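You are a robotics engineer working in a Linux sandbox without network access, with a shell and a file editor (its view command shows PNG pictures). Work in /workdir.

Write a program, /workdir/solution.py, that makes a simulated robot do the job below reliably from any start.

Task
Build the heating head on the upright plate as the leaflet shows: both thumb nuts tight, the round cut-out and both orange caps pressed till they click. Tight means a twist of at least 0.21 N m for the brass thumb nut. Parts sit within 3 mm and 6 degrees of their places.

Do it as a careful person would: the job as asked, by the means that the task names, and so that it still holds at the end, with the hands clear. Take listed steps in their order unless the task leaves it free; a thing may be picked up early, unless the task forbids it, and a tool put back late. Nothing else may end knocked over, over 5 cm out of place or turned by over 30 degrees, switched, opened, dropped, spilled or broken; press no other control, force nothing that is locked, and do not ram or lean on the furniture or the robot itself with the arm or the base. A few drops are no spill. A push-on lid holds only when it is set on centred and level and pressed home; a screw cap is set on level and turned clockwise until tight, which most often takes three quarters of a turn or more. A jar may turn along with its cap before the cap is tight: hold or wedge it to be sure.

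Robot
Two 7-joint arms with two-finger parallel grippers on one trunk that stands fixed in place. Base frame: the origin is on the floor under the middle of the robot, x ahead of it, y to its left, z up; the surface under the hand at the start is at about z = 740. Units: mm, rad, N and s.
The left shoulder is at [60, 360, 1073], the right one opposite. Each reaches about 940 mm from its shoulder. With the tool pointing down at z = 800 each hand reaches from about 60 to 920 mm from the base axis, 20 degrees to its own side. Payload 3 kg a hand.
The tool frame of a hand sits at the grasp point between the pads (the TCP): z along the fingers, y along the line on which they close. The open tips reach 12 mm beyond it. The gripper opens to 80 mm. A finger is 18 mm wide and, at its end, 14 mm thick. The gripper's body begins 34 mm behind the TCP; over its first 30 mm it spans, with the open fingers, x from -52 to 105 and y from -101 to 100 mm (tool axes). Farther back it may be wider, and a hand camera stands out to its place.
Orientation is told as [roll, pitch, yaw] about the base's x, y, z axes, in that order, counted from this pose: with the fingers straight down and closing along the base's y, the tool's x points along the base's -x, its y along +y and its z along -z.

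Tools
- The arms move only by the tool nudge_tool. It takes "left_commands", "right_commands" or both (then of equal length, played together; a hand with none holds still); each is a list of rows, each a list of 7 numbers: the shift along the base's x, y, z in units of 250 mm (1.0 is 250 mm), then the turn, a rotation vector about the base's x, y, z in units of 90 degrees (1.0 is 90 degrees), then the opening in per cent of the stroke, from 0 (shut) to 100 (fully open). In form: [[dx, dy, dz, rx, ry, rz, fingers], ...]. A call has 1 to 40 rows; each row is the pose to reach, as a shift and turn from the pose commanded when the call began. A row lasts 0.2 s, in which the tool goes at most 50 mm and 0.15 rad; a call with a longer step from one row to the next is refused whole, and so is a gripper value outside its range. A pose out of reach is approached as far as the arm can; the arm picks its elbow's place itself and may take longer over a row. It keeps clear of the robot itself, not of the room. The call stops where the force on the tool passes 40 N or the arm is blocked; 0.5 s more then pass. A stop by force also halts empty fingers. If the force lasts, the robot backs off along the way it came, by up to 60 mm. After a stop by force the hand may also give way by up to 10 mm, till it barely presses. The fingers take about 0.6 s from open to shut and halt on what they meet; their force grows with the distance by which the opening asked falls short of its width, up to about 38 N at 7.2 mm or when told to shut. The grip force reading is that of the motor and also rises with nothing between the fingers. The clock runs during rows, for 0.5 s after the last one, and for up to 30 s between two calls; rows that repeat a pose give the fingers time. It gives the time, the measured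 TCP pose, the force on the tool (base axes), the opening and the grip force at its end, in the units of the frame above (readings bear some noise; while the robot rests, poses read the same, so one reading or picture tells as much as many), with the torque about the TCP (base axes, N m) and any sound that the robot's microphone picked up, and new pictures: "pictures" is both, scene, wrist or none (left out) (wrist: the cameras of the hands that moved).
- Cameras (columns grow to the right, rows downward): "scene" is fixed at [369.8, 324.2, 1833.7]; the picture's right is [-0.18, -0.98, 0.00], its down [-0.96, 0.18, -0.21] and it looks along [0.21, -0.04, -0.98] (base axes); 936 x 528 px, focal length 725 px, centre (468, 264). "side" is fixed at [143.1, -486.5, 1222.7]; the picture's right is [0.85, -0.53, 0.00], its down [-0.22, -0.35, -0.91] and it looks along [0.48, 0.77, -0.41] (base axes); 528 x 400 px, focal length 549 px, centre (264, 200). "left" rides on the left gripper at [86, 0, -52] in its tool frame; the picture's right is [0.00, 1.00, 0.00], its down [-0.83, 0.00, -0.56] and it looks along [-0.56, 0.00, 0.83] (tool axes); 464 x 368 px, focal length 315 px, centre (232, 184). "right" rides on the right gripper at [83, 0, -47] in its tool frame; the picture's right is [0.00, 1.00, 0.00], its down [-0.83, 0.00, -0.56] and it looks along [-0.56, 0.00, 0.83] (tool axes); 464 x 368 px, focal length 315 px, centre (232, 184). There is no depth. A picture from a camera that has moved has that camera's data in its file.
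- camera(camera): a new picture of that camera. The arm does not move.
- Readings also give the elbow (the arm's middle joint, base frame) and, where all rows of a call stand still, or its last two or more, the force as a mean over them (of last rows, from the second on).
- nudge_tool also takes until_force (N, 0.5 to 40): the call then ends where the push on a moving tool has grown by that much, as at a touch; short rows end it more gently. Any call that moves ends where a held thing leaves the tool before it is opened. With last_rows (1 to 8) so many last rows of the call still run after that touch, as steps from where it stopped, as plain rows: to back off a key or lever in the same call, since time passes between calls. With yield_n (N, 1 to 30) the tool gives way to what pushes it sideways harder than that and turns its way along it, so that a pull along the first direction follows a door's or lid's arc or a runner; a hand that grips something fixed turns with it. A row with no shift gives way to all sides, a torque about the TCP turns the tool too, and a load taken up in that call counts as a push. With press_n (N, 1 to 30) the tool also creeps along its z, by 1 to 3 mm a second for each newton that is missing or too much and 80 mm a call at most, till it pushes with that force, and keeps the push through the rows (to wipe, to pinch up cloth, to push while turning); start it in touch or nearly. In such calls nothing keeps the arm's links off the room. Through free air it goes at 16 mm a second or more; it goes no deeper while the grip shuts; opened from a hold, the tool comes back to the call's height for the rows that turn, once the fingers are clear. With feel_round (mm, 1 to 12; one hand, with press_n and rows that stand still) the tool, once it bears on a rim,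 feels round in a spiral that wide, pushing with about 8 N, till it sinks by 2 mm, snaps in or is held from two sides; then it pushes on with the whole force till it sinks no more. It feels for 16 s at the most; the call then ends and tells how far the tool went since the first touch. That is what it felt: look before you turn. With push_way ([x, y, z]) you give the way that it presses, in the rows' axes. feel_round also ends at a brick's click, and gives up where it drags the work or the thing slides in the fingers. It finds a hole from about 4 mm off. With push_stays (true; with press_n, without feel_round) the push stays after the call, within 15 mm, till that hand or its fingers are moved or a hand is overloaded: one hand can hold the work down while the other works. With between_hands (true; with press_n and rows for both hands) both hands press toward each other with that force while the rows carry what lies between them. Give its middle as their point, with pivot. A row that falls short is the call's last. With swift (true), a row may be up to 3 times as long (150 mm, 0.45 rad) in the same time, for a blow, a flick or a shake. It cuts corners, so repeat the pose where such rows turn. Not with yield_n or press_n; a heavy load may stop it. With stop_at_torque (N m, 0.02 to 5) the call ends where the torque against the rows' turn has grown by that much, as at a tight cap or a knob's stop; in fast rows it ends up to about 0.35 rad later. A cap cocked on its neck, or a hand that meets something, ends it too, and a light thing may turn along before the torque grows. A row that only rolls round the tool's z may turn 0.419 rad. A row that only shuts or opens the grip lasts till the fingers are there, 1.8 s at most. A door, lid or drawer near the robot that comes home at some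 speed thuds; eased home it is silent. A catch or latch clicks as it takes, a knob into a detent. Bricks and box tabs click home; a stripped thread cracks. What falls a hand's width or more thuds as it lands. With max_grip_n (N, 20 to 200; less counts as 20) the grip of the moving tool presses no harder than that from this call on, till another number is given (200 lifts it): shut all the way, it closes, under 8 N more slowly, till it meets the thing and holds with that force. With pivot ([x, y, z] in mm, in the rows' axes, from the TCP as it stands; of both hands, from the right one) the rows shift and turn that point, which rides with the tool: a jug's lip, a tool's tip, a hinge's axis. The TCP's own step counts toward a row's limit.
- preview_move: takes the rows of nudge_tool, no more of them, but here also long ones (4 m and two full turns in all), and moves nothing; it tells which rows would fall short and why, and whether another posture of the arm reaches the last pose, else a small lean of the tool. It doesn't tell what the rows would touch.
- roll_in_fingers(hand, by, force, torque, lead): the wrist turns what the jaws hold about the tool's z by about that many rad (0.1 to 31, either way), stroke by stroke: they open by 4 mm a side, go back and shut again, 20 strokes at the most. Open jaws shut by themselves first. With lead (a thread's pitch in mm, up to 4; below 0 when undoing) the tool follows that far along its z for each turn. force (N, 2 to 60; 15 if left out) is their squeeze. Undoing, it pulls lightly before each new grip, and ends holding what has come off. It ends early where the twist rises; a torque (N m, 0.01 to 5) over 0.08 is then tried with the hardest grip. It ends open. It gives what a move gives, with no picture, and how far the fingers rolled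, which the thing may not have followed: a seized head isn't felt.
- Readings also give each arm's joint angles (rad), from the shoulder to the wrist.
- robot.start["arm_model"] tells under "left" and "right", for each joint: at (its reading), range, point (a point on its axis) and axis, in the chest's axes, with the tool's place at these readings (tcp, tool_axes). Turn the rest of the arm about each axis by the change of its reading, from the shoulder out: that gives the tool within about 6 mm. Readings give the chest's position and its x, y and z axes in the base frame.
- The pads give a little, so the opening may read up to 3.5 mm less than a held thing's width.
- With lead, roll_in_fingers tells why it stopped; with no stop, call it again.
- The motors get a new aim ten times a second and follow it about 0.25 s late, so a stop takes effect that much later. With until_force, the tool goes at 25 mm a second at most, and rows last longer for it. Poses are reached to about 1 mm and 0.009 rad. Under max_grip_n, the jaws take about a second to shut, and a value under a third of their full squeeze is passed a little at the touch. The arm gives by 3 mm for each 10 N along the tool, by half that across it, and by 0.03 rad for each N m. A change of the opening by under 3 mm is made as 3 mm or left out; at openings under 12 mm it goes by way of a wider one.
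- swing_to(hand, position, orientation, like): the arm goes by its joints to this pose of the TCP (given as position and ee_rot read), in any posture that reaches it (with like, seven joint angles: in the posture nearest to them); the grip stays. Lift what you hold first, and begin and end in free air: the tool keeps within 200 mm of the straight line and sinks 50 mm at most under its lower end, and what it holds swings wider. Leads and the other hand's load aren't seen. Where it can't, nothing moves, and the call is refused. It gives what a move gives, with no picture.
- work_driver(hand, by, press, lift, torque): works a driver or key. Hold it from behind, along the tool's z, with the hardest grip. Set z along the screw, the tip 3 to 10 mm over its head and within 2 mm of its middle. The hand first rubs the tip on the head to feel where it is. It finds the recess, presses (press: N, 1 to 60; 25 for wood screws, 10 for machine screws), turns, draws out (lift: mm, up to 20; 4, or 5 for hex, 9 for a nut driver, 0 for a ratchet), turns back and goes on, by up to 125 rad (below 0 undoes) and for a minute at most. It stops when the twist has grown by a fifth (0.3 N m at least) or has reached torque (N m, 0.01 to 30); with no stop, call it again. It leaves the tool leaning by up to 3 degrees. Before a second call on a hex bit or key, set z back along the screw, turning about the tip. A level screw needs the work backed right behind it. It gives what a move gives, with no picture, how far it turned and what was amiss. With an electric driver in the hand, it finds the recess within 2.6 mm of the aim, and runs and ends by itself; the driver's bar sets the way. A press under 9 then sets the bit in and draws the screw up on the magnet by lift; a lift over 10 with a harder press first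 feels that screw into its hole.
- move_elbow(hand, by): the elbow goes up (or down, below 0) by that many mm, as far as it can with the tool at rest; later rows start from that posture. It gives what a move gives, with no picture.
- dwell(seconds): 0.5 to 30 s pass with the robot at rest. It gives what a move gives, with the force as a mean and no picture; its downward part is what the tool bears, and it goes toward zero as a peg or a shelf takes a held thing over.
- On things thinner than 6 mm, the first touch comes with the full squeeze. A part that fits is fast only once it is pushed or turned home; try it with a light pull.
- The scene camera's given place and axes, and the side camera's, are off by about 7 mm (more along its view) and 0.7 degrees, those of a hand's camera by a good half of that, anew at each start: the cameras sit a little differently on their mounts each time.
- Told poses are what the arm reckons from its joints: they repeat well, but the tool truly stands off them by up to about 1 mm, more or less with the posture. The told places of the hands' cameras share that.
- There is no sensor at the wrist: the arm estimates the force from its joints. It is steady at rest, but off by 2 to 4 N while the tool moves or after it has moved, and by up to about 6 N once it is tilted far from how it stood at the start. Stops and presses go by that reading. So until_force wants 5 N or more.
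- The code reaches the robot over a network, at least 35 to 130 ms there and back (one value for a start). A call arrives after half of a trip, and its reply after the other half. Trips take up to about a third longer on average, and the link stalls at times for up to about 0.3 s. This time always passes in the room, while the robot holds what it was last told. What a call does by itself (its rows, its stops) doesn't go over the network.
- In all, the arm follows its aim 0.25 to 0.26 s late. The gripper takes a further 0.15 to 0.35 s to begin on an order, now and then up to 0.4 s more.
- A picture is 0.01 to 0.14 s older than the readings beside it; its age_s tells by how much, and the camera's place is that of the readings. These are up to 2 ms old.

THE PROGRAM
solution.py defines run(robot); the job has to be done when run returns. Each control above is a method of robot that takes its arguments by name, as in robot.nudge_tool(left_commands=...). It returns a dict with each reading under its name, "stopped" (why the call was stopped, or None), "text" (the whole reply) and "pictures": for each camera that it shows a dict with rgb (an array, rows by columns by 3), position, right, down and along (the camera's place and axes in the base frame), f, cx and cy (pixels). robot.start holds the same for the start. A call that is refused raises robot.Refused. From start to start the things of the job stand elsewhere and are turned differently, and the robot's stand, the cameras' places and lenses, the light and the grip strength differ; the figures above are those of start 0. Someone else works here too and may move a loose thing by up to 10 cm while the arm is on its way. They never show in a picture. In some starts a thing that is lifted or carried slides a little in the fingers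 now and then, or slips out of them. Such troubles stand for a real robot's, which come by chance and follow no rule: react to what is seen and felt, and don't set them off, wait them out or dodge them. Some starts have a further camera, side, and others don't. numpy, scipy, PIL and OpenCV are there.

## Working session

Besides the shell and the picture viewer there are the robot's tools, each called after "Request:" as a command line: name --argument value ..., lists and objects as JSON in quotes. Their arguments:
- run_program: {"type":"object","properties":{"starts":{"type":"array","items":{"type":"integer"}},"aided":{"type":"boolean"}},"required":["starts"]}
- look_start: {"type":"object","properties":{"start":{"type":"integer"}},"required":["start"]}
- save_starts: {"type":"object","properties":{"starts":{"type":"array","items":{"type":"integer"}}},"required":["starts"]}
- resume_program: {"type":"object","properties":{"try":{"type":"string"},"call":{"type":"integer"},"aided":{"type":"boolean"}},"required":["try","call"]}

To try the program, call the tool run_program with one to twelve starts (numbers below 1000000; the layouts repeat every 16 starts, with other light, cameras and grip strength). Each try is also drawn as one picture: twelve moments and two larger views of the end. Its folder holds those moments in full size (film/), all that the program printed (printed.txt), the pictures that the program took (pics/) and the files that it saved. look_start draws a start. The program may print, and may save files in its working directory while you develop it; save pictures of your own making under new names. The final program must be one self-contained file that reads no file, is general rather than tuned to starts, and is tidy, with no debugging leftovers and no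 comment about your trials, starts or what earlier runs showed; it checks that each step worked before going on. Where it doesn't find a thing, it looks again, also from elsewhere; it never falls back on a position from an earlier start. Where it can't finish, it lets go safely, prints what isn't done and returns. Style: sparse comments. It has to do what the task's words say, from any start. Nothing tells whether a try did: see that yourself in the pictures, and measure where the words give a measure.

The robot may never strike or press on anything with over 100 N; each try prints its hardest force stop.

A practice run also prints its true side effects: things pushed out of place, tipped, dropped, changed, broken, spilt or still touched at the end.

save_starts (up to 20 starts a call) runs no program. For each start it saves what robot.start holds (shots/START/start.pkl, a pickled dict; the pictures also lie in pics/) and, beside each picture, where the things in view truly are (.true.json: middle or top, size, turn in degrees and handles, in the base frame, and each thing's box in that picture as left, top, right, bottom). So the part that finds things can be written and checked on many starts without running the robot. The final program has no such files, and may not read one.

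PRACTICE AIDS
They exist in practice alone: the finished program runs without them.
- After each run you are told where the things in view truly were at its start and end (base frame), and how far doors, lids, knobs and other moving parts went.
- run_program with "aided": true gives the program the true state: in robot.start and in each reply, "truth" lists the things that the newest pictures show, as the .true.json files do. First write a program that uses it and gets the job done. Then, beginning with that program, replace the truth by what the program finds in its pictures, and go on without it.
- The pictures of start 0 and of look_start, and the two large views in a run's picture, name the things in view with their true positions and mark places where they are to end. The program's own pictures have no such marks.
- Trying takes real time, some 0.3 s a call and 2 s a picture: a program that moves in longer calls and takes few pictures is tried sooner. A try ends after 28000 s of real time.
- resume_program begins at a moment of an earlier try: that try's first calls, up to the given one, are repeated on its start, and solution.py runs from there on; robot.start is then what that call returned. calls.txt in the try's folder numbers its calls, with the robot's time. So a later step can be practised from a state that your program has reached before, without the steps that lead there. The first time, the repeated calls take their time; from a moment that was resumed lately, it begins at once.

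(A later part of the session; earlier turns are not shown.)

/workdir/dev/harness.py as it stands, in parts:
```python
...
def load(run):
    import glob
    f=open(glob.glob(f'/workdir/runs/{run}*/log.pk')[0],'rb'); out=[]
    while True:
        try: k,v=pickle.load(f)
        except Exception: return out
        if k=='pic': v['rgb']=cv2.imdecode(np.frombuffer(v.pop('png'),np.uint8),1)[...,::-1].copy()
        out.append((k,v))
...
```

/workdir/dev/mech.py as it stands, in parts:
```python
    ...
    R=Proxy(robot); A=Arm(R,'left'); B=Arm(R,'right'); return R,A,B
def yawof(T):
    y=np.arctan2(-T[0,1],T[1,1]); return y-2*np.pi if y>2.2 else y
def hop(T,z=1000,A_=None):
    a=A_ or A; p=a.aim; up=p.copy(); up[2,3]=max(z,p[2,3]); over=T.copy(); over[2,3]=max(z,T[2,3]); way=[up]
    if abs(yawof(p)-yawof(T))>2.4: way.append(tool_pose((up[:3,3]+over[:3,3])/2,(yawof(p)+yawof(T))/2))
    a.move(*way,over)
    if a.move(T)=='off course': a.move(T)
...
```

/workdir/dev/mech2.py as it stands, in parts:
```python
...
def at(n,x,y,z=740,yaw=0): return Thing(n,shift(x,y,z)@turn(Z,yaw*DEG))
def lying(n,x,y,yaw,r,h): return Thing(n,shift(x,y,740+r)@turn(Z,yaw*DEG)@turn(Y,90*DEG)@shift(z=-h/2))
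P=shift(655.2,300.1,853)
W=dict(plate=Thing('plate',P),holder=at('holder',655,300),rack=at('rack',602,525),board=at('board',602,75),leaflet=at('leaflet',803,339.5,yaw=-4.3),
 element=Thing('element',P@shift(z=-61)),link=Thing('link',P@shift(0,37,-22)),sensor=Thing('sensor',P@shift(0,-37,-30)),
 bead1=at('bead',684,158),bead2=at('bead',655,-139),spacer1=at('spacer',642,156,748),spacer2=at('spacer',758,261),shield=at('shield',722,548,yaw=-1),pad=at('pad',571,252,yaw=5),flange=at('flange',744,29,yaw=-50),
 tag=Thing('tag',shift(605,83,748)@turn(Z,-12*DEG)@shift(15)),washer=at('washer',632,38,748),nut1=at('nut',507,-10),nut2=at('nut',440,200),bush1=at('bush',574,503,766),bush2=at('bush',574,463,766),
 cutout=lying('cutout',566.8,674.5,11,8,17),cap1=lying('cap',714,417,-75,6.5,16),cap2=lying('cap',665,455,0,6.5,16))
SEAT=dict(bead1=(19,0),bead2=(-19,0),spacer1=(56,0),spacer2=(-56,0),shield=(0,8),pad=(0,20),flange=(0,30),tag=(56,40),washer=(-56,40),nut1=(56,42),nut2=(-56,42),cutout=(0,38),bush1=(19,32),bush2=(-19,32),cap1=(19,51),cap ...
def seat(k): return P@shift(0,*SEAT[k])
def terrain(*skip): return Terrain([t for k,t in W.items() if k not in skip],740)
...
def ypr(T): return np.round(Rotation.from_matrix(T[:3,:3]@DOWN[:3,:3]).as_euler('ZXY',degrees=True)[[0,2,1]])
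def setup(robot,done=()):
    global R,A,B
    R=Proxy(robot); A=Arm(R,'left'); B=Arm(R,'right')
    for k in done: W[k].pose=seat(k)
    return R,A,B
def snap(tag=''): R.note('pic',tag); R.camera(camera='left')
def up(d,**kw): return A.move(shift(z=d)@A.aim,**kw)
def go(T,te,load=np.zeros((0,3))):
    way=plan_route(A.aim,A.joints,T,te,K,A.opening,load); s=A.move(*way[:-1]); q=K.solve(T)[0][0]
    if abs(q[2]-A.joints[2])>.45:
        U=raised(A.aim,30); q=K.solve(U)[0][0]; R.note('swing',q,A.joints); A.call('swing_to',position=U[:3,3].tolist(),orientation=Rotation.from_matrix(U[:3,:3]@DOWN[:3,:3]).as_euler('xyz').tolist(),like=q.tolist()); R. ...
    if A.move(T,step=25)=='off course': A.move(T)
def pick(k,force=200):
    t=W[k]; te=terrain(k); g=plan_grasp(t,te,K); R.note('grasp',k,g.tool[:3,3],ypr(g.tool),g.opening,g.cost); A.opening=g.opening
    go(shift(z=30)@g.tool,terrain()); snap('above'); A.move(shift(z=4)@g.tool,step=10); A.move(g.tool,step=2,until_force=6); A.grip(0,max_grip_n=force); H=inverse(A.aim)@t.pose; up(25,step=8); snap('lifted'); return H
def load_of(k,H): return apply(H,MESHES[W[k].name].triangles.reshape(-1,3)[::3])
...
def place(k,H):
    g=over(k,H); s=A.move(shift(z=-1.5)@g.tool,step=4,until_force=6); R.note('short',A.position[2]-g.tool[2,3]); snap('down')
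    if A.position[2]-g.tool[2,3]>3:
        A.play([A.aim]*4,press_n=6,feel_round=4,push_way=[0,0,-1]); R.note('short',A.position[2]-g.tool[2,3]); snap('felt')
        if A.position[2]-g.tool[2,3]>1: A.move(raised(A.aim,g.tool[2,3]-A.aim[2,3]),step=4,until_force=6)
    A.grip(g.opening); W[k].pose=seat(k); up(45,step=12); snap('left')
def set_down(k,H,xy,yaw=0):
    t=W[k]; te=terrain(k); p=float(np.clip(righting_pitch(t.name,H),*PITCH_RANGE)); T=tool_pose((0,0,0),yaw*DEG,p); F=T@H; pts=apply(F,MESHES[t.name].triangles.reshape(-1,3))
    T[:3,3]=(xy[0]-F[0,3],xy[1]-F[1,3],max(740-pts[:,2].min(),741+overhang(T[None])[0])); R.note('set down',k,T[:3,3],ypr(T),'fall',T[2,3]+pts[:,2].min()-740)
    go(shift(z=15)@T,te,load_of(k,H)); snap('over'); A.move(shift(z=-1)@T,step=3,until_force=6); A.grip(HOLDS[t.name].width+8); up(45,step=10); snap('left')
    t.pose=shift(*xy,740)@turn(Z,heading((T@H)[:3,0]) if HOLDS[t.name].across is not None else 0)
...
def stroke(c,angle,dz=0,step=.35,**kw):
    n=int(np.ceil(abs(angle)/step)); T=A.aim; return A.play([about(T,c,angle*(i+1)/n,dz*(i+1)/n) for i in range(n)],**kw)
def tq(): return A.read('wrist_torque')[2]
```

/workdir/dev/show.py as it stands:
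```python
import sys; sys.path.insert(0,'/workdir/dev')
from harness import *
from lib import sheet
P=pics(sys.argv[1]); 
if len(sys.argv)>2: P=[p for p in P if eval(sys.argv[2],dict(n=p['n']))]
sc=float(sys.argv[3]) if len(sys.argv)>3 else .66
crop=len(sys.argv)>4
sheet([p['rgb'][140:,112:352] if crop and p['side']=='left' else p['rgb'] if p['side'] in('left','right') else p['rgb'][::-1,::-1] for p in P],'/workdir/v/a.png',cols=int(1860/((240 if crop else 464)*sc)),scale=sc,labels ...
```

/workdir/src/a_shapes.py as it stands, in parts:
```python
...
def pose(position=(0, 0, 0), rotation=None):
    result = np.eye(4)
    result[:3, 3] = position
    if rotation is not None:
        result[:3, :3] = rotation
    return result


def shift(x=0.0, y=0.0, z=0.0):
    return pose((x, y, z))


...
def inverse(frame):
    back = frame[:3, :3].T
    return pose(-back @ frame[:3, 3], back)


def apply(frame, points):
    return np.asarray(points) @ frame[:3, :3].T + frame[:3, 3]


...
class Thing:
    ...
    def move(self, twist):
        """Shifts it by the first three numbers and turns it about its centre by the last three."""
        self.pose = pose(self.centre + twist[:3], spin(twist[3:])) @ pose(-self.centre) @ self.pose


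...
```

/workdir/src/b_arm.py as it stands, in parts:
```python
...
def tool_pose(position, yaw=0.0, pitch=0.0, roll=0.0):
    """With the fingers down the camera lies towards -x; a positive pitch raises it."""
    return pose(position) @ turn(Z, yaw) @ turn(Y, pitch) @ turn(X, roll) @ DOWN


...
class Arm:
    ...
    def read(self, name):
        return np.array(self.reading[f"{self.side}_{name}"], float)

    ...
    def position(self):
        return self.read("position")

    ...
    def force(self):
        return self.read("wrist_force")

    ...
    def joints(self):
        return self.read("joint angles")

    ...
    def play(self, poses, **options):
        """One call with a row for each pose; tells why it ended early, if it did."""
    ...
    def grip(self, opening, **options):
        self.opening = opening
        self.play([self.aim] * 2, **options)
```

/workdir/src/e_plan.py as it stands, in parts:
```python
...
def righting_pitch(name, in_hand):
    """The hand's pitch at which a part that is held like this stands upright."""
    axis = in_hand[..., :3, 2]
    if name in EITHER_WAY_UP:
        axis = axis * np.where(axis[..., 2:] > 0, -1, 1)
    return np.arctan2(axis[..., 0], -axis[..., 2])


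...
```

```bash
cd /workdir && python3 - <<'E'
s=open('dev/mech2.py').read()
s=s.replace("nut2=at('nut',440,200)","nut2=at('nut',434,221)").replace("cap2=lying('cap',665,455,0,6.5,16)","cap2=lying('cap',661,462,81,6.5,16)").replace("P=shift(655.2,300.1,853)","P=shift(655.2,300.1,853.7)")
s+='''
def yawof(T):
    y=np.arctan2(-T[0,1],T[1,1]); return y-2*np.pi if y>2.2 else y
def sounds(): return [l for l in A.reading['text'].split('\\n') if 'sound' in l or 'click' in l]
'''
open('dev/mech2.py','w').write(s)
E
cat > solution.py <<'E'
import sys; sys.path.insert(0,'/workdir/dev')
from mech2 import *
def run(robot):
    R,A,B=setup(robot,'bead1 bead2 spacer1 spacer2 shield pad flange tag washer nut1'.split())
    A.opening=40
    for k in('cap1','cap2','cutout'):
        c=W[k].pose[:3,3]
        go(tool_pose((c[0]+10,c[1],850),0),terrain()); snap(k)
    H=pick('nut2'); c=np.array([655.3,244.2]); print(H[:3,3])
    T=tool_pose((0,0,0),85*DEG); T[:3,3]=np.array([*c,853.7+48+8])-apply(T,H[:3,3])
    go(T,terrain('nut2'),load_of('nut2',H)); snap('over'); A.move(shift(z=-12)@T,step=2,until_force=5); print('touch',A.position,A.force); snap('touch')
    z=A.position[2]
    for i in range(12):
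        s=stroke(c,-4.6,dz=-1.8 if i==0 else -.8,step=.35,stop_at_torque=.2); print(i,A.position,ypr(A.pose),A.force,tq(),A.joints[[2,6]],A.width,s)
        if s and s!='off course': break
        y=yawof(A.aim); A.grip(33); T=tool_pose((*c,918.8),y); A.play([T]+[tool_pose((*c,918.8),a) for a in np.linspace(y,85*DEG,13)[1:]]); A.grip(0,max_grip_n=200)
    y=yawof(A.aim); A.grip(33); T=tool_pose((*c,918.8),y); A.play([T]+[tool_pose((*c,918.8),a) for a in np.linspace(y,85*DEG,13)[1:]]); snap('open'); A.grip(0,max_grip_n=200); print('base',tq())
    for i in range(16):
        s=stroke(c,-.1,step=.05); print('step',round(yawof(A.pose),3),A.force,tq(),s,sounds())
    A.grip(33); print(tq()); up(40); snap()
E
```

```text
(no output)
```

Request:
resume_program --try "017_start0" --call 358

```text
start 0: the program ran to its end; ended at 599 s after 59 calls; force stops 1, the hardest at 40 N; side effects: none; picture: runs/018_start0/film.png
truly, at the start (base frame, mm): hairpin heating element middle [632.0, 525.0, 804.0], turned -90.0 degrees; brass heat sensor middle [522.0, 412.0, 763.0], turned 21.0 degrees; red thermal link middle [477.0, 520.0, 758.0], turned 118.0 degrees; blue ceramic bead middle [684.0, 158.0, 746.0], turned -140.0 degrees; steel spacer middle [758.0, 261.0, 749.0], turned -62.0 degrees; white ceramic bush middle [574.0, 503.0, 775.0], turned -90.0 degrees; blue ceramic bead middle [655.0, -139.0, 746.0], turned -8.0 degrees; steel spacer middle [642.0, 156.0, 757.0], turned 92.0 degrees; white ceramic bush middle [574.0, 463.0, 775.0], turned -90.0 degrees; steel heat shield middle [722.0, 548.0, 746.0], turned -91.0 degrees; brown insulating pad middle [571.0, 252.0, 745.0], turned 95.0 degrees; black flange middle [744.0, 29.0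, 746.0], turned 40.0 degrees; yellow earth tag middle [605.0, 83.0, 753.0], turned -102.0 degrees; steel washer middle [632.0, 38.0, 749.0], turned -94.0 degrees; brass thumb nut middle [507.0, -10.0, 747.0], turned -165.0 degrees; orange terminal cap middle [714.0, 417.0, 746.0], turned -75.0 degrees
truly, at the end (base frame, mm): hairpin heating element middle [655.0, 300.0, 852.0], turned -90.0 degrees; steel spacer middle [655.0, 243.0, 863.0], turned -172.0 degrees; white ceramic bush middle [574.0, 503.0, 775.0], turned -90.0 degrees; white ceramic bush middle [574.0, 463.0, 775.0], turned -90.0 degrees; steel heat shield middle [656.0, 299.0, 868.0], turned -90.0 degrees; brown insulating pad middle [656.0, 299.0, 879.0], turned -90.0 degrees; black flange middle [655.0, 299.0, 890.0], turned -90.0 degrees; yellow earth tag middle [640.0, 356.0, 899.0], turned -90.0 degrees; brass thumb nut middle [655.0, 356.0, 903.0], turned -46.0 degrees; orange terminal cap middle [714.0, 417.0, 746.0], turned -75.0 degrees; brass thumb nut middle [655.0, 244.0, 905.0], turned -54.0 degrees; orange terminal cap middle [661.0, 462.0, 746.0], turned 81.0 degrees; round safety cut-out middle [569.0, 674.0, 748.0], turned -169.0 degrees; large heating plate middle [655.0, 300.0, 826.0], turned -90.0 degrees; leaflet middle [899.0, 331.0, 873.0], turned -94.0 degrees; brass cross screw middle [568.0, -341.0, 757.0], turned -90.0 degrees
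[9.03225309e-03 7.85921241e-02 1.90159065e+01]
touch [655.4 243.4 919.7] [-1.3 -1.  -0.5]
0 [656.  244.3 918.9] [-179.   -0.    0.] [-2.1 -3.5  2.2] 0.1 [ 0.623 -2.705] 26.9 None
1 [654.4 244.3 918. ] [-179.   -0.   -0.] [-0.5 -0.5 -0.3] 0.02 [ 0.63  -2.695] 26.5 None
2 [655.  244.2 918. ] [-179.   -0.   -0.] [-1.4 -0.7  0.3] -0.05 [ 0.634 -2.69 ] 26.5 None
3 [655.1 244.3 917.8] [-164.    0.    0.] [-0.5 -0.3 -0.7] -0.01 [ 0.593 -2.454] 26.9 stopped in row 14 (left hand): the torque grew by the amount asked; the commanded pose is now the measured one
base -0.12
step 1.375 [-0.9 -1.1 -0.8] 0.01 None []
step 1.281 [-1.2 -1.6 -0.7] 0.02 None []
step 1.178 [-1.  -0.9 -0.5] -0.1 None []
step 1.079 [-0.6 -1.1  0. ] -0.04 None []
step 0.981 [-0.2 -1.4  0.2] 0.04 None []
step 0.876 [-0.5 -1.3  0.4] 0.06 None []
step 0.775 [-0.9 -1.3  0.7] 0.0 None []
step 0.681 [ 0.3 -0.1  0.7] 0.01 None []
step 0.579 [-1.1 -1.6  0.2] 0.03 None []
step 0.48 [-0.3 -0.5 -0.2] -0.01 None []
step 0.382 [ 0.4 -2.1 -0.3] -0.04 None []
step 0.28 [ 0.7 -1.7 -0.8] -0.06 None []
step 0.182 [ 0.5 -1.3 -0.2] -0.06 None []
step 0.08 [-0.4 -1.   0.1] 0.06 None []
step -0.023 [ 0.2 -0.7 -0.3] 0.01 None []
step -0.119 [ 0.  -2.3 -0.7] 0.03 None []
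0.04
```

```bash
cd /workdir && python3 dev/show.py 018 "True" 0.8; tail -1 runs/018_start0/calls.txt
```

```text
417 599.3 s camera
```

View /workdir/v/a.png

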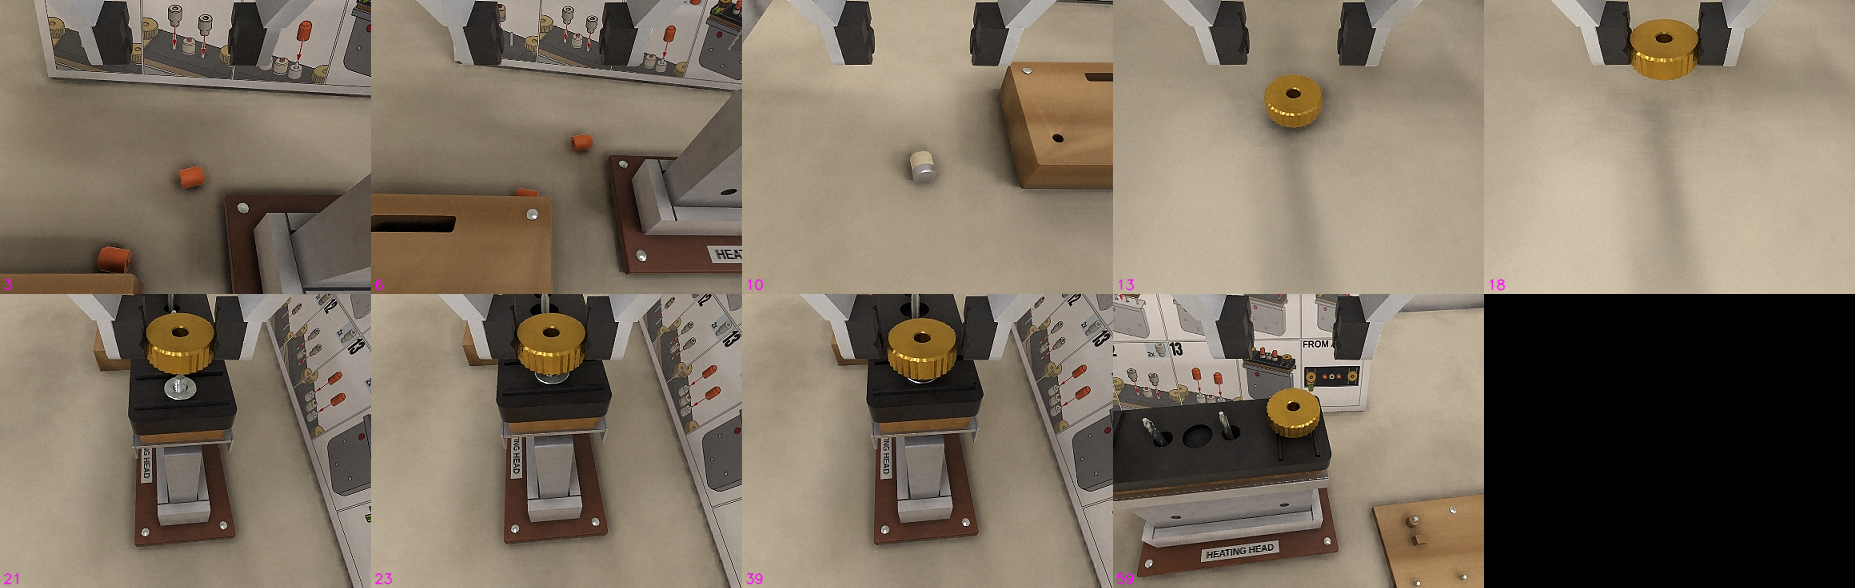

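```bash
cd /workdir
cat > solution.py <<'E'
import sys; sys.path.insert(0,'/workdir/dev')
from mech2 import *
def run(robot):
    R,A,B=setup(robot,'bead1 bead2 spacer1 spacer2 shield pad flange tag washer nut1 nut2'.split())
    A.opening=33; c=np.array([655.3,244.2])
    A.move(tool_pose((*c,918.8),yawof(A.aim)),step=10)
    for i in range(4):
        y=yawof(A.aim); A.grip(33); T=tool_pose((*c,918.8),y); A.play([T]+[tool_pose((*c,918.8),a) for a in np.linspace(y,85*DEG,13)[1:]]); A.grip(0,max_grip_n=200); t=[tq()]
        for j in range(13): s=stroke(c,-.35,dz=-.06,step=.35); t.append(tq())
        print(t,A.force,s,sounds())
        if sum(x>.2 for x in t)>=3: break
    A.grip(33); up(40); snap()
    H=pick('cutout'); print('H',righting_pitch('cutout',H)/DEG,A.width); set_down('cutout',H,(470,420),0)
    go(tool_pose((480,420,830),0),terrain()); snap('stood')
E
```

```text
(no output)
```

Request:
resume_program --try "018_start0" --call 417

```text
start 0: the program ran to its end; ended at 684 s after 70 calls; force stops 1, the hardest at 40 N; side effects: none; picture: runs/019_start0/film.png
truly, at the start (base frame, mm): hairpin heating element middle [632.0, 525.0, 804.0], turned -90.0 degrees; brass heat sensor middle [522.0, 412.0, 763.0], turned 21.0 degrees; red thermal link middle [477.0, 520.0, 758.0], turned 118.0 degrees; blue ceramic bead middle [684.0, 158.0, 746.0], turned -140.0 degrees; steel spacer middle [758.0, 261.0, 749.0], turned -62.0 degrees; white ceramic bush middle [574.0, 503.0, 775.0], turned -90.0 degrees; blue ceramic bead middle [655.0, -139.0, 746.0], turned -8.0 degrees; steel spacer middle [642.0, 156.0, 757.0], turned 92.0 degrees; white ceramic bush middle [574.0, 463.0, 775.0], turned -90.0 degrees; steel heat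 shield middle [722.0, 548.0, 746.0], turned -91.0 degrees; brown insulating pad middle [571.0, 252.0, 745.0], turned 95.0 degrees; black flange middle [744.0, 29.0, 746.0], turned 40.0 degrees; yellow earth tag middle [605.0, 83.0, 753.0], turned -102.0 degrees; steel washer middle [632.0, 38.0, 749.0], turned -94.0 degrees; brass thumb nut middle [507.0, -10.0, 747.0], turned -165.0 degrees; orange terminal cap middle [714.0, 417.0, 746.0], turned -75.0 degrees
truly, at the end (base frame, mm): hairpin heating element middle [655.0, 300.0, 852.0], turned -90.0 degrees; steel spacer middle [655.0, 243.0, 863.0], turned -172.0 degrees; white ceramic bush middle [574.0, 503.0, 775.0], turned -90.0 degrees; white ceramic bush middle [574.0, 463.0, 775.0], turned -90.0 degrees; steel heat shield middle [656.0, 299.0, 868.0], turned -91.0 degrees; brown insulating pad middle [655.0, 299.0, 879.0], turned -91.0 degrees; black flange middle [655.0, 299.0, 890.0], turned -90.0 degrees; yellow earth tag middle [640.0, 356.0, 899.0], turned -90.0 degrees; brass thumb nut middle [655.0, 356.0, 903.0], turned -47.0 degrees; orange terminal cap middle [714.0, 417.0, 746.0], turned -75.0 degrees; brass thumb nut middle [655.0, 244.0, 903.0], turned 28.0 degrees; orange terminal cap middle [661.0, 462.0, 746.0], turned 81.0 degrees; round safety cut-out middle [469.0, 420.0, 750.0], turned 1.0 degrees; large heating plate middle [655.0, 300.0, 826.0], turned -90.0 degrees; leaflet middle [899.0, 331.0, 873.0], turned -94.0 degrees; brass cross screw middle [568.0, -341.0, 757.0], turned -90.0 degrees
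[np.float64(0.04), np.float64(0.01), np.float64(0.0), np.float64(0.05), np.float64(-0.17), np.float64(-0.14), np.float64(-0.09), np.float64(-0.08), np.float64(-0.07), np.float64(0.04), np.float64(0.03), np.float64(0.01), np.float64(-0.04), np.float64(-0.18)] [-0.3  0.   2. ] None []
[np.float64(0.03), np.float64(-0.06), np.float64(-0.01), np.float64(0.01), np.float64(0.05), np.float64(-0.07), np.float64(-0.02), np.float64(-0.07), np.float64(-0.05), np.float64(-0.06), np.float64(-0.11), np.float64(-0.08), np.float64(-0.07), np.float64(-0.12)] [-1.1 -0.3  3.4] None []
[np.float64(-0.04), np.float64(-0.05), np.float64(-0.13), np.float64(0.12), np.float64(0.02), np.float64(0.06), np.float64(0.17), np.float64(0.34), np.float64(0.14), np.float64(0.05), np.float64(0.35), np.float64(0.06), np.float64(0.11), np.float64(0.42)] [-1.5 -0.3 -1.2] None []
H 59.92965607230985 14.4
```

```bash
cd /workdir && python3 dev/show.py 019 "True" 0.8; tail -1 runs/019_start0/calls.txt; grep '^#' runs/019_start0/calls.log | grep -v pic
```

```text
487 684.4 s camera
# grasp cutout [571.12, 675.34, 757.89] [-169.0, -30.0, 0.0] 26.0 8.03
# set down cutout [477.68, 420.05, 755.61] [-0.0, 50.0, 0.0] fall 0.09
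```

View /workdir/v/a.png

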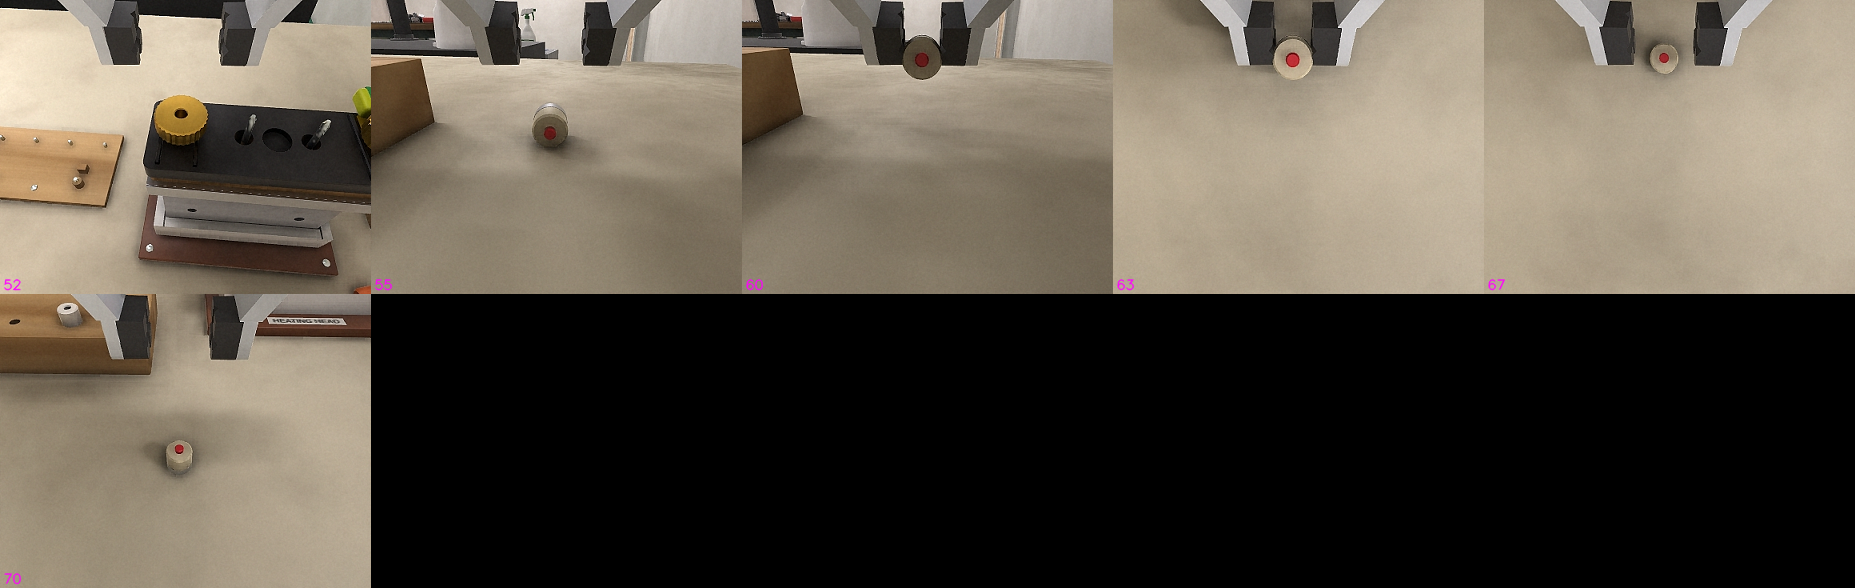

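```bash
cd /workdir
cat > solution.py <<'E'
import sys; sys.path.insert(0,'/workdir/dev')
from mech2 import *
def run(robot):
    R,A,B=setup(robot,'bead1 bead2 spacer1 spacer2 shield pad flange tag washer nut1 nut2'.split())
    W['cutout'].pose=shift(469.3,420,740); W['flange'].pose=shift(0,-.7)@W['flange'].pose
    H=pick('cutout'); print(H[:3,3],A.width)
    T=tool_pose((0,0,0),0*DEG+90*DEG); T[:3,3]=np.array([655.3,299.4,853.7+40+6])-apply(T,H[:3,3])
    go(T,terrain('cutout'),load_of('cutout',H)); snap('over')
    for i in range(26):
        s=up(-.7); print(i,round((A.pose@H)[2,3]-853.7,1),A.force,s,sounds())
        if A.force[2]>25 or sounds(): break
    snap('down'); A.grip(24); up(40); snap('left'); W['cutout'].pose=seat('cutout')
    for k in('bush1','bush2'): place(k,pick(k))
    A.move(tool_pose((655,300,960),0)); snap()
E
```

```text
(no output)
```

Request:
resume_program --try "019_start0" --call 487

```text
start 0: the program ran to its end; ended at 777 s after 75 calls; force stops 0; side effects: none; picture: runs/020_start0/film.png
truly, at the start (base frame, mm): hairpin heating element middle [632.0, 525.0, 804.0], turned -90.0 degrees; brass heat sensor middle [522.0, 412.0, 763.0], turned 21.0 degrees; red thermal link middle [477.0, 520.0, 758.0], turned 118.0 degrees; blue ceramic bead middle [684.0, 158.0, 746.0], turned -140.0 degrees; steel spacer middle [758.0, 261.0, 749.0], turned -62.0 degrees; white ceramic bush middle [574.0, 503.0, 775.0], turned -90.0 degrees; blue ceramic bead middle [655.0, -139.0, 746.0], turned -8.0 degrees; steel spacer middle [642.0, 156.0, 757.0], turned 92.0 degrees; white ceramic bush middle [574.0, 463.0, 775.0], turned -90.0 degrees; steel heat shield middle [722.0, 548.0, 746.0], turned -91.0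 degrees; brown insulating pad middle [571.0, 252.0, 745.0], turned 95.0 degrees; black flange middle [744.0, 29.0, 746.0], turned 40.0 degrees; yellow earth tag middle [605.0, 83.0, 753.0], turned -102.0 degrees; steel washer middle [632.0, 38.0, 749.0], turned -94.0 degrees; brass thumb nut middle [507.0, -10.0, 747.0], turned -165.0 degrees; orange terminal cap middle [714.0, 417.0, 746.0], turned -75.0 degrees
truly, at the end (base frame, mm): hairpin heating element middle [655.0, 300.0, 852.0], turned -90.0 degrees; steel spacer middle [655.0, 243.0, 863.0], turned -172.0 degrees; white ceramic bush middle [655.0, 318.0, 895.0], turned -170.0 degrees; white ceramic bush middle [655.0, 280.0, 895.0], turned -170.0 degrees; steel heat shield middle [656.0, 299.0, 868.0], turned -90.0 degrees; brown insulating pad middle [656.0, 299.0, 879.0], turned -90.0 degrees; black flange middle [655.0, 299.0, 890.0], turned -90.0 degrees; yellow earth tag middle [640.0, 356.0, 899.0], turned -90.0 degrees; brass thumb nut middle [655.0, 355.0, 903.0], turned -46.0 degrees; orange terminal cap middle [714.0, 417.0, 746.0], turned -75.0 degrees; brass thumb nut middle [655.0, 243.0, 903.0], turned 28.0 degrees; orange terminal cap middle [661.0, 462.0, 746.0], turned 81.0 degrees; round safety cut-out middle [655.0, 299.0, 901.0], turned 166.0 degrees; large heating plate middle [655.0, 299.0, 826.0], turned -90.0 degrees; leaflet middle [899.0, 331.0, 873.0], turned -94.0 degrees; brass cross screw middle [568.0, -341.0, 757.0], turned -90.0 degrees
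[-2.57959076 -0.0404905  18.07040606] 14.4
0 45.2 [-0.6 -1.3 -0.7] None []
1 44.1 [-0.8 -1.2 -0.3] None []
2 44.2 [-0.7 -1.  -0.5] None []
3 43.0 [-0.6 -0.8 -0.5] None []
4 42.1 [-0.5 -0.6 -0.5] None []
5 42.1 [-0.5 -0.6 -0.4] None []
6 41.1 [-0.3 -0.2 -0.1] None []
7 41.0 [-0.6  0.1  2.3] None []
8 41.0 [-0.4  0.2  2.4] None []
9 41.0 [-1.2  0.2  4.6] None []
10 40.9 [-1.8  0.6  6.2] None []
11 40.8 [-1.6  0.7  5.9] None []
12 40.7 [-2.2  0.8  8. ] None []
13 40.8 [-2.5  0.9  9.6] off course []
14 40.3 [-1.4  0.8  8.8] None []
15 40.1 [-1.3  1.6  9.8] None []
16 37.3 [-1.5  2.5  7.3] None []
17 37.2 [-1.9  1.5  7.5] None []
18 37.1 [-2.2  3.1 10.2] None []
19 37.1 [-2.1  3.2 10. ] None []
20 37.1 [-1.7  2.9 11.6] None []
21 37.0 [-2.8  1.5 13.3] None []
22 37.0 [-2.6  1.6 13.2] None []
23 37.0 [-2.2  3.  14.9] None []
24 37.0 [-2.5  3.3 16.7] None []
25 37.0 [-2.5  3.1 16.8] None []
```

```bash
cd /workdir && python3 dev/show.py 020 "True" 1 c; tail -1 runs/020_start0/calls.txt; grep '^#' runs/020_start0/calls.log | grep -v pic
```

```text
562 776.8 s camera
# grasp cutout [469.48, 419.51, 758.38] [-70.0, 10.0, 0.0] 26.0 0.26
# grasp bush1 [574.0, 503.0, 787.5] [-0.0, 0.0, 0.0] 25.0 0.29
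# release bush1 [655.11, 319.12, 907.27] [-80.0, -0.0, 0.0] 21.0 0.17 drop 0.0
# short -0.07
# grasp bush2 [574.0, 463.0, 787.5] [-0.0, 0.0, 0.0] 25.0 0.29
# release bush2 [655.33, 281.2, 907.36] [-80.0, 0.0, 0.0] 21.0 0.17 drop 0.0
# short 0.24
```

View /workdir/v/a.png

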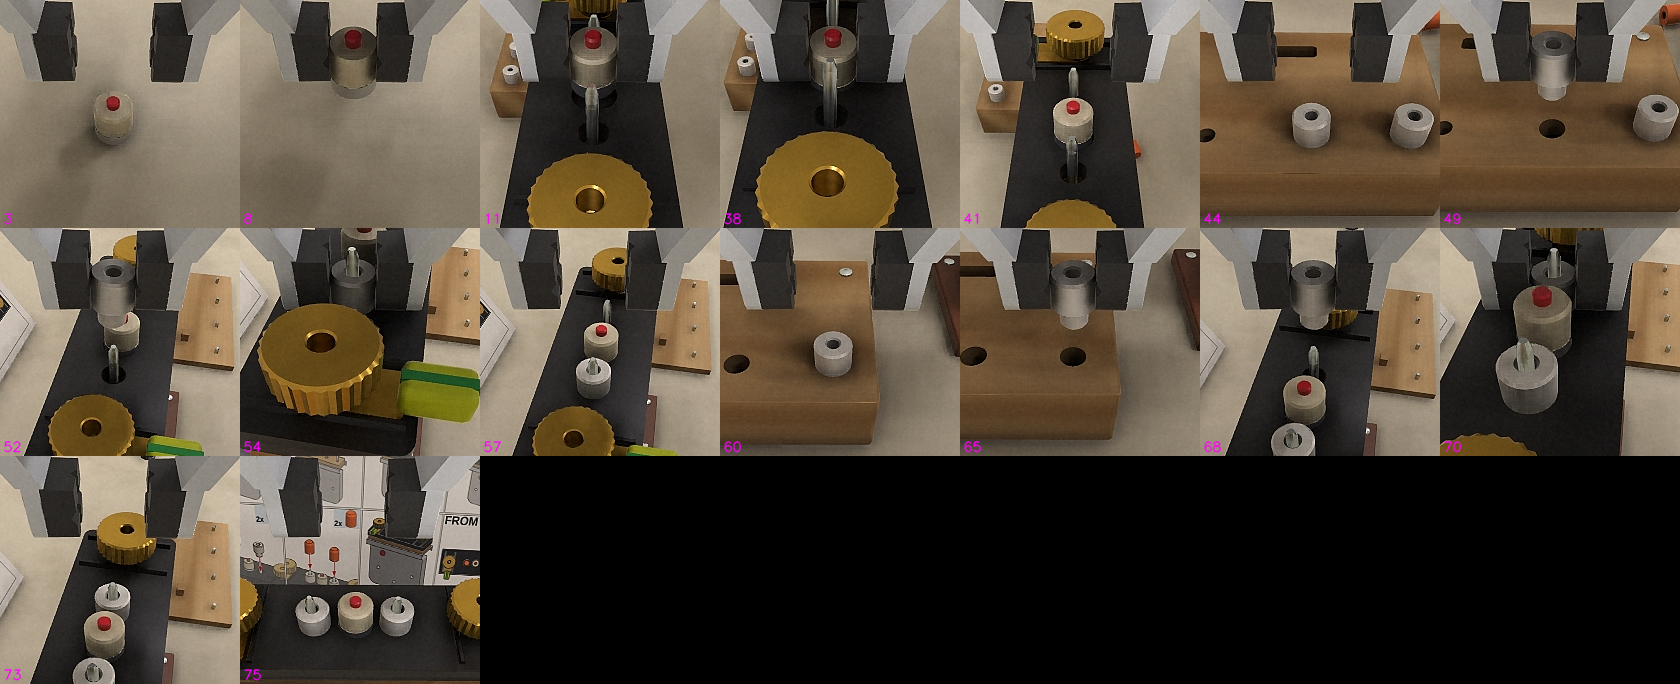

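```bash
cd /workdir && dev/lg 020 18 42; python3 - <<'E'
import sys; sys.path.insert(0,'/workdir/dev')
from harness import *
L=[v for k,v in load('020') if k=='call']
for v in L:
    if v['n']==28: print(v['o']['text']); print(v['o'].keys())
E
grep -l -i -e "sound" -e "click" -e "thud" runs/*/calls.log
```

```text
18 1r d=(0.0 0.0 -0.7) g=0.0  -> (655.3 297.0 912.9) F(-0.3 -0.2 -0.1) w=14.4 gf=38 
19 1r d=(0.0 0.0 -0.7) g=0.0  -> (655.3 297.0 912.8) F(-0.6 0.1 2.3) w=14.4 gf=38 
20 1r d=(0.0 0.0 -0.7) g=0.0  -> (655.3 297.0 912.8) F(-0.4 0.2 2.4) w=14.4 gf=38 
21 1r d=(0.0 0.0 -0.7) g=0.0  -> (655.4 297.1 912.8) F(-1.2 0.2 4.6) w=14.4 gf=38 
22 1r d=(0.0 0.0 -0.7) g=0.0  -> (655.5 297.2 912.7) F(-1.8 0.6 6.2) w=14.4 gf=38 
23 1r d=(0.0 0.0 -0.7) g=0.0  -> (655.5 297.2 912.6) F(-1.6 0.7 5.9) w=14.4 gf=38 
24 1r d=(0.0 0.0 -0.7) g=0.0  -> (655.7 297.4 912.5) F(-2.2 0.8 8.0) w=14.4 gf=38 
25 1r d=(0.0 0.0 -0.7) g=0.0  -> (656.0 297.4 912.6) F(-2.5 0.9 9.6) w=14.4 gf=38 
26 1r d=(0.0 0.0 -0.7) g=0.0  -> (656.2 297.6 912.1) F(-1.4 0.8 8.8) w=14.4 gf=38 
27 1r d=(0.0 0.0 -0.7) g=0.0  -> (656.0 297.5 911.9) F(-1.3 1.6 9.8) w=14.4 gf=38 
28 1r d=(0.0 0.0 -0.7) g=0.0  -> (656.2 298.2 909.1) F(-1.5 2.5 7.3) w=14.4 gf=37 
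29 1r d=(0.0 0.0 -0.7) g=0.0  -> (656.3 298.3 909.0) F(-1.9 1.5 7.5) w=14.4 gf=38 
30 1r d=(0.0 0.0 -0.7) g=0.0  -> (656.6 298.3 908.9) F(-2.2 3.1 10.2) w=14.4 gf=38 
31 1r d=(0.0 0.0 -0.7) g=0.0  -> (656.6 298.3 908.9) F(-2.1 3.2 10.0) w=14.4 gf=38 
32 1r d=(0.0 0.0 -0.7) g=0.0  -> (656.2 298.3 908.9) F(-1.7 2.9 11.6) w=14.4 gf=38 
33 1r d=(0.0 0.0 -0.7) g=0.0  -> (656.6 298.2 908.8) F(-2.8 1.5 13.3) w=14.4 gf=38 
34 1r d=(0.0 0.0 -0.7) g=0.0  -> (656.7 298.2 908.8) F(-2.6 1.6 13.2) w=14.4 gf=38 
35 1r d=(0.0 0.0 -0.7) g=0.0  -> (656.6 298.2 908.8) F(-2.2 3.0 14.9) w=14.4 gf=38 
36 1r d=(0.0 0.0 -0.7) g=0.0  -> (656.6 298.1 908.8) F(-2.5 3.3 16.7) w=14.4 gf=38 
37 1r d=(0.0 0.0 -0.7) g=0.0  -> (656.6 298.1 908.8) F(-2.5 3.1 16.8) w=14.4 gf=38 
39 2r d=(0.0 0.0 0.0) g=24.0  -> (656.1 298.6 909.8) F(0.3 -0.9 -0.4) w=24.6 gf=0 
40 1r d=(0.0 0.0 40.0) g=24.0  -> (655.6 297.2 939.7) F(-0.6 -0.9 -0.1) w=24.6 gf=0 
# grasp bush1 [574.0, 503.0, 787.5] [-0.0, 0.0, 0.0] 25.0 0.29
42 15r d=(-81.6 205.8 0.0) g=25.0  -> (573.8 502.1 939.4) F(-0.3 -2.4 0.2) w=24.6 gf=0 
t: 717.8
left_position: [656.2, 298.2, 909.1]
left_ee_rot: [-0.004, 0.0, 1.573]
left_wrist_force: [-1.5, 2.5, 7.3]
left_wrist_torque: [0.05, -0.25, -0.02]
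left_width: 14.4
left_grasp_force: 37.4
left_joint angles: [0.075, 0.358, 0.028, 2.032, -0.016, 0.749, 1.688]
left_elbow: [247.0, 343.0, 1339.9]
right_position: [329.6, -419.7, 1100.1]
right_ee_rot: [0.0, 0.0, 0.0]
right_wrist_force: [2.4, 0.3, 1.0]
right_wrist_torque: [-0.39, 0.29, 0.0]
right_width: 80.0
right_grasp_force: 0.0
right_joint angles: [0.291, -1.014, -0.408, 2.751, -0.351, 1.379, 0.136]
right_elbow: [-148.9, -457.2, 1304.1]
left joints allow a turn about the tool's z of: [5.934, -0.524]
chest position: [-0.1, 0.1, 1073.0]
chest axes: [[1.0, 0.0, 0.0001], [0.0, 1.0, 0.0], [-0.0001, 0.0, 1.0]]
stops so far: 1, the hardest at 40 N
dict_keys(['stopped', 'text', 't', 'left_position', 'left_ee_rot', 'left_wrist_force', 'left_wrist_torque', 'left_width', 'left_grasp_force', 'left_joint angles', 'left_elbow', 'right_position', 'right_ee_rot', 'right_wrist_force', 'right_wrist_torque', 'right_width', 'right_grasp_force', 'right_joint angles', 'right_elbow', "left joints allow a turn about the tool's z of", 'chest position', 'chest axes', 'stops so far'])
```

```bash
cd /workdir && cat > solution.py <<'E'
import sys; sys.path.insert(0,'/workdir/dev')
from mech2 import *
def run(robot):
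    R,A,B=setup(robot,'bead1 bead2 spacer1 spacer2 shield pad flange tag washer nut1 nut2 cutout'.split())
    A.opening=0
    for f in (10,14,18,22,26,30):
        A.play([A.aim]*10,press_n=f); print(f,A.position,A.force,[l for l in A.reading['text'].split('\n') if not l.startswith(('left','right','chest','t:','stops'))])
    snap('down'); A.grip(24); up(40); snap('left')
E
```

```text
(no output)
```

Request:
resume_program --try "020_start0" --call 516

```text
start 0: the program ran to its end; ended at 739 s after 10 calls; force stops 0; side effects: none; picture: runs/021_start0/film.png
truly, at the start (base frame, mm): hairpin heating element middle [632.0, 525.0, 804.0], turned -90.0 degrees; brass heat sensor middle [522.0, 412.0, 763.0], turned 21.0 degrees; red thermal link middle [477.0, 520.0, 758.0], turned 118.0 degrees; blue ceramic bead middle [684.0, 158.0, 746.0], turned -140.0 degrees; steel spacer middle [758.0, 261.0, 749.0], turned -62.0 degrees; white ceramic bush middle [574.0, 503.0, 775.0], turned -90.0 degrees; blue ceramic bead middle [655.0, -139.0, 746.0], turned -8.0 degrees; steel spacer middle [642.0, 156.0, 757.0], turned 92.0 degrees; white ceramic bush middle [574.0, 463.0, 775.0], turned -90.0 degrees; steel heat shield middle [722.0, 548.0, 746.0], turned -91.0 degrees; brown insulating pad middle [571.0, 252.0, 745.0], turned 95.0 degrees; black flange middle [744.0, 29.0, 746.0], turned 40.0 degrees; yellow earth tag middle [605.0, 83.0, 753.0], turned -102.0 degrees; steel washer middle [632.0, 38.0, 749.0], turned -94.0 degrees; brass thumb nut middle [507.0, -10.0, 747.0], turned -165.0 degrees; orange terminal cap middle [714.0, 417.0, 746.0], turned -75.0 degrees
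truly, at the end (base frame, mm): hairpin heating element middle [655.0, 300.0, 852.0], turned -90.0 degrees; steel spacer middle [655.0, 243.0, 863.0], turned -172.0 degrees; white ceramic bush middle [574.0, 503.0, 775.0], turned -90.0 degrees; white ceramic bush middle [574.0, 463.0, 775.0], turned -90.0 degrees; steel heat shield middle [655.0, 299.0, 868.0], turned -90.0 degrees; brown insulating pad middle [655.0, 299.0, 879.0], turned -90.0 degrees; black flange middle [655.0, 299.0, 890.0], turned -90.0 degrees; yellow earth tag middle [640.0, 355.0, 899.0], turned -90.0 degrees; brass thumb nut middle [655.0, 355.0, 903.0], turned -46.0 degrees; orange terminal cap middle [714.0, 417.0, 746.0], turned -75.0 degrees; brass thumb nut middle [655.0, 243.0, 903.0], turned 28.0 degrees; orange terminal cap middle [661.0, 462.0, 746.0], turned 81.0 degrees; round safety cut-out middle [655.0, 299.0, 901.0], turned 163.0 degrees; large heating plate middle [655.0, 299.0, 826.0], turned -90.0 degrees; leaflet middle [899.0, 331.0, 873.0], turned -94.0 degrees; brass cross screw middle [568.0, -341.0, 757.0], turned -90.0 degrees
10 [656.5 298.4 909.1] [-1.9  3.2  9.9] []
14 [656.2 298.4 909.1] [-2.2  1.4 13.5] []
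18 [656.7 298.2 908.9] [-2.3  3.2 17.3] []
22 [656.9 298.2 908.9] [-2.5  3.2 22.4] []
26 [657.5 298.3 908.6] [-2.8  3.4 25.7] []
30 [657.7 298.5 907.6] [-4.3  3.4 30. ] []
```

```bash
cd /workdir && cat > solution.py <<'E'
import sys; sys.path.insert(0,'/workdir/dev')
from mech2 import *
def extra(): return [l for l in A.reading['text'].split('\n') if not l.startswith(('left','right','chest','t:','stops'))]
def run(robot):
    global A
    R,A,B=setup(robot,'bead1 bead2 spacer1 spacer2 shield pad flange tag washer nut1 nut2'.split())
    W['cutout'].pose=shift(469.3,420,740)
    A.opening=26; T=tool_pose((469.3,420,757.5),0); A.move(shift(z=30)@T); A.move(T,step=5); A.grip(0); H=inverse(A.pose)@W['cutout'].pose; up(25); snap('lifted')
    T=tool_pose((0,0,0),90*DEG); T[:3,3]=np.array([655.3,299.2,853.7+40+3])-apply(T,H[:3,3])
    go(T,terrain('cutout'),load_of('cutout',H)); snap('over')
    for i in range(22):
        s=up(-.8); print(i,round((A.pose@H)[2,3]-853.7,1),A.force,s,extra())
        if A.force[2]>28: break
    snap('down')
    for i in range(16):
        s=up(1.); print(i,round((A.pose@H)[2,3]-853.7,1),A.force,s,extra())
        if A.force[2]<-8: break
    snap('pulled')
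E
```

```text
(no output)
```

Request:
resume_program --try "019_start0" --call 487

```text
start 0: the program ran to its end; ended at 728 s after 46 calls; force stops 0; side effects: hh cutout is still touched; picture: runs/022_start0/film.png
truly, at the start (base frame, mm): hairpin heating element middle [632.0, 525.0, 804.0], turned -90.0 degrees; brass heat sensor middle [522.0, 412.0, 763.0], turned 21.0 degrees; red thermal link middle [477.0, 520.0, 758.0], turned 118.0 degrees; blue ceramic bead middle [684.0, 158.0, 746.0], turned -140.0 degrees; steel spacer middle [758.0, 261.0, 749.0], turned -62.0 degrees; white ceramic bush middle [574.0, 503.0, 775.0], turned -90.0 degrees; blue ceramic bead middle [655.0, -139.0, 746.0], turned -8.0 degrees; steel spacer middle [642.0, 156.0, 757.0], turned 92.0 degrees; white ceramic bush middle [574.0, 463.0, 775.0], turned -90.0 degrees; steel heat shield middle [722.0, 548.0, 746.0], turned -91.0 degrees; brown insulating pad middle [571.0, 252.0, 745.0], turned 95.0 degrees; black flange middle [744.0, 29.0, 746.0], turned 40.0 degrees; yellow earth tag middle [605.0, 83.0, 753.0], turned -102.0 degrees; steel washer middle [632.0, 38.0, 749.0], turned -94.0 degrees; brass thumb nut middle [507.0, -10.0, 747.0], turned -165.0 degrees; orange terminal cap middle [714.0, 417.0, 746.0], turned -75.0 degrees
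truly, at the end (base frame, mm): hairpin heating element middle [655.0, 300.0, 852.0], turned -90.0 degrees; steel spacer middle [656.0, 243.0, 863.0], turned -172.0 degrees; white ceramic bush middle [574.0, 503.0, 775.0], turned -90.0 degrees; white ceramic bush middle [574.0, 463.0, 775.0], turned -90.0 degrees; steel heat shield middle [656.0, 299.0, 868.0], turned -90.0 degrees; brown insulating pad middle [656.0, 299.0, 879.0], turned -90.0 degrees; black flange middle [656.0, 299.0, 890.0], turned -90.0 degrees; yellow earth tag middle [641.0, 356.0, 899.0], turned -90.0 degrees; brass thumb nut middle [656.0, 355.0, 903.0], turned -46.0 degrees; orange terminal cap middle [714.0, 417.0, 746.0], turned -75.0 degrees; brass thumb nut middle [656.0, 243.0, 903.0], turned 28.0 degrees; orange terminal cap middle [661.0, 462.0, 746.0], turned 81.0 degrees; round safety cut-out middle [656.0, 299.0, 900.0], turned 92.0 degrees; large heating plate middle [655.0, 299.0, 826.0], turned -90.0 degrees; leaflet middle [899.0, 331.0, 873.0], turned -94.0 degrees; brass cross screw middle [568.0, -341.0, 757.0], turned -90.0 degrees
0 42.0 [-0.2 -0.2  0.2] None []
1 41.1 [-0.3 -0.2  0.1] None []
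2 40.1 [0.3 0.2 0.1] None []
3 40.1 [0.1 0.2 0.2] None []
4 38.9 [-0.2 -0.1  0. ] None []
5 37.9 [ 0.  -0.4 -0.7] None []
6 37.8 [ 0.  -0.4 -0.5] None []
7 37.0 [-0.2 -0.5  1.1] None []
8 37.0 [-0.1 -0.5  2.1] None []
9 36.9 [-0.8 -0.3  4. ] None []
10 36.9 [-1.5 -0.3  5.9] None []
11 36.8 [-2.1 -0.1  7.6] None []
12 36.9 [-1.8 -0.4  7.8] off course []
13 37.0 [-2.  -0.2  8.6] None []
14 36.9 [-2.  -0.4 11. ] None []
15 36.8 [-1.9 -0.4 12.6] None []
16 36.7 [-2.2 -0.4 14. ] None []
17 36.0 [-2.8  0.1 12.1] None ['heard: snap']
18 36.0 [-2.8  0.1 14.5] None []
19 36.0 [-3.2  0.2 16.3] None []
20 35.8 [-3.5  0.3 17.9] None []
21 35.8 [-3.2  0.1 17.9] None []
0 35.8 [-3.   0.1 17.9] None []
1 35.8 [-2.6  0.  16. ] None []
2 35.8 [-2.7  0.1 14.3] None []
3 35.8 [-2.4 -0.2 12.4] None []
4 35.8 [-1.9 -0.3 10.5] None []
5 35.8 [-1.7 -0.2  8.9] None []
6 35.8 [-1.2 -0.3  7.1] None []
7 35.8 [-0.5 -0.5  4.6] None []
8 35.9 [-0.6 -0.1  3.4] off course []
9 35.9 [-0.4 -0.3  1.9] None []
10 35.9 [-0.1 -0.2 -0.4] off course []
11 35.9 [ 0.1 -0.4 -3.2] None []
12 35.9 [ 0.3 -0.5 -6.3] None []
13 35.9 [ 0.4 -0.5 -9.3] None []
```

```bash
cd /workdir
tail -1 runs/022_start0/calls.txt; cat > solution.py <<'E'
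import sys; sys.path.insert(0,'/workdir/dev')
from mech2 import *
def extra(): return [l for l in A.reading['text'].split('\n') if not l.startswith(('left','right','chest','t:','stops'))]
def run(robot):
    global A
    R,A,B=setup(robot,'bead1 bead2 spacer1 spacer2 shield pad flange tag washer nut1 nut2 cutout'.split())
    A.grip(24); up(40); snap()
    for k in('bush1','bush2'): place(k,pick(k))
    for k,xy in(('cap1',(470,420)),('cap2',(470,330))):
        H=pick(k); print('H',righting_pitch('cap',H)/DEG,A.width); set_down(k,H,xy,0)
    go(tool_pose((480,375,850),0),terrain()); snap('stood')
E
```

```text
533 727.6 s camera
```

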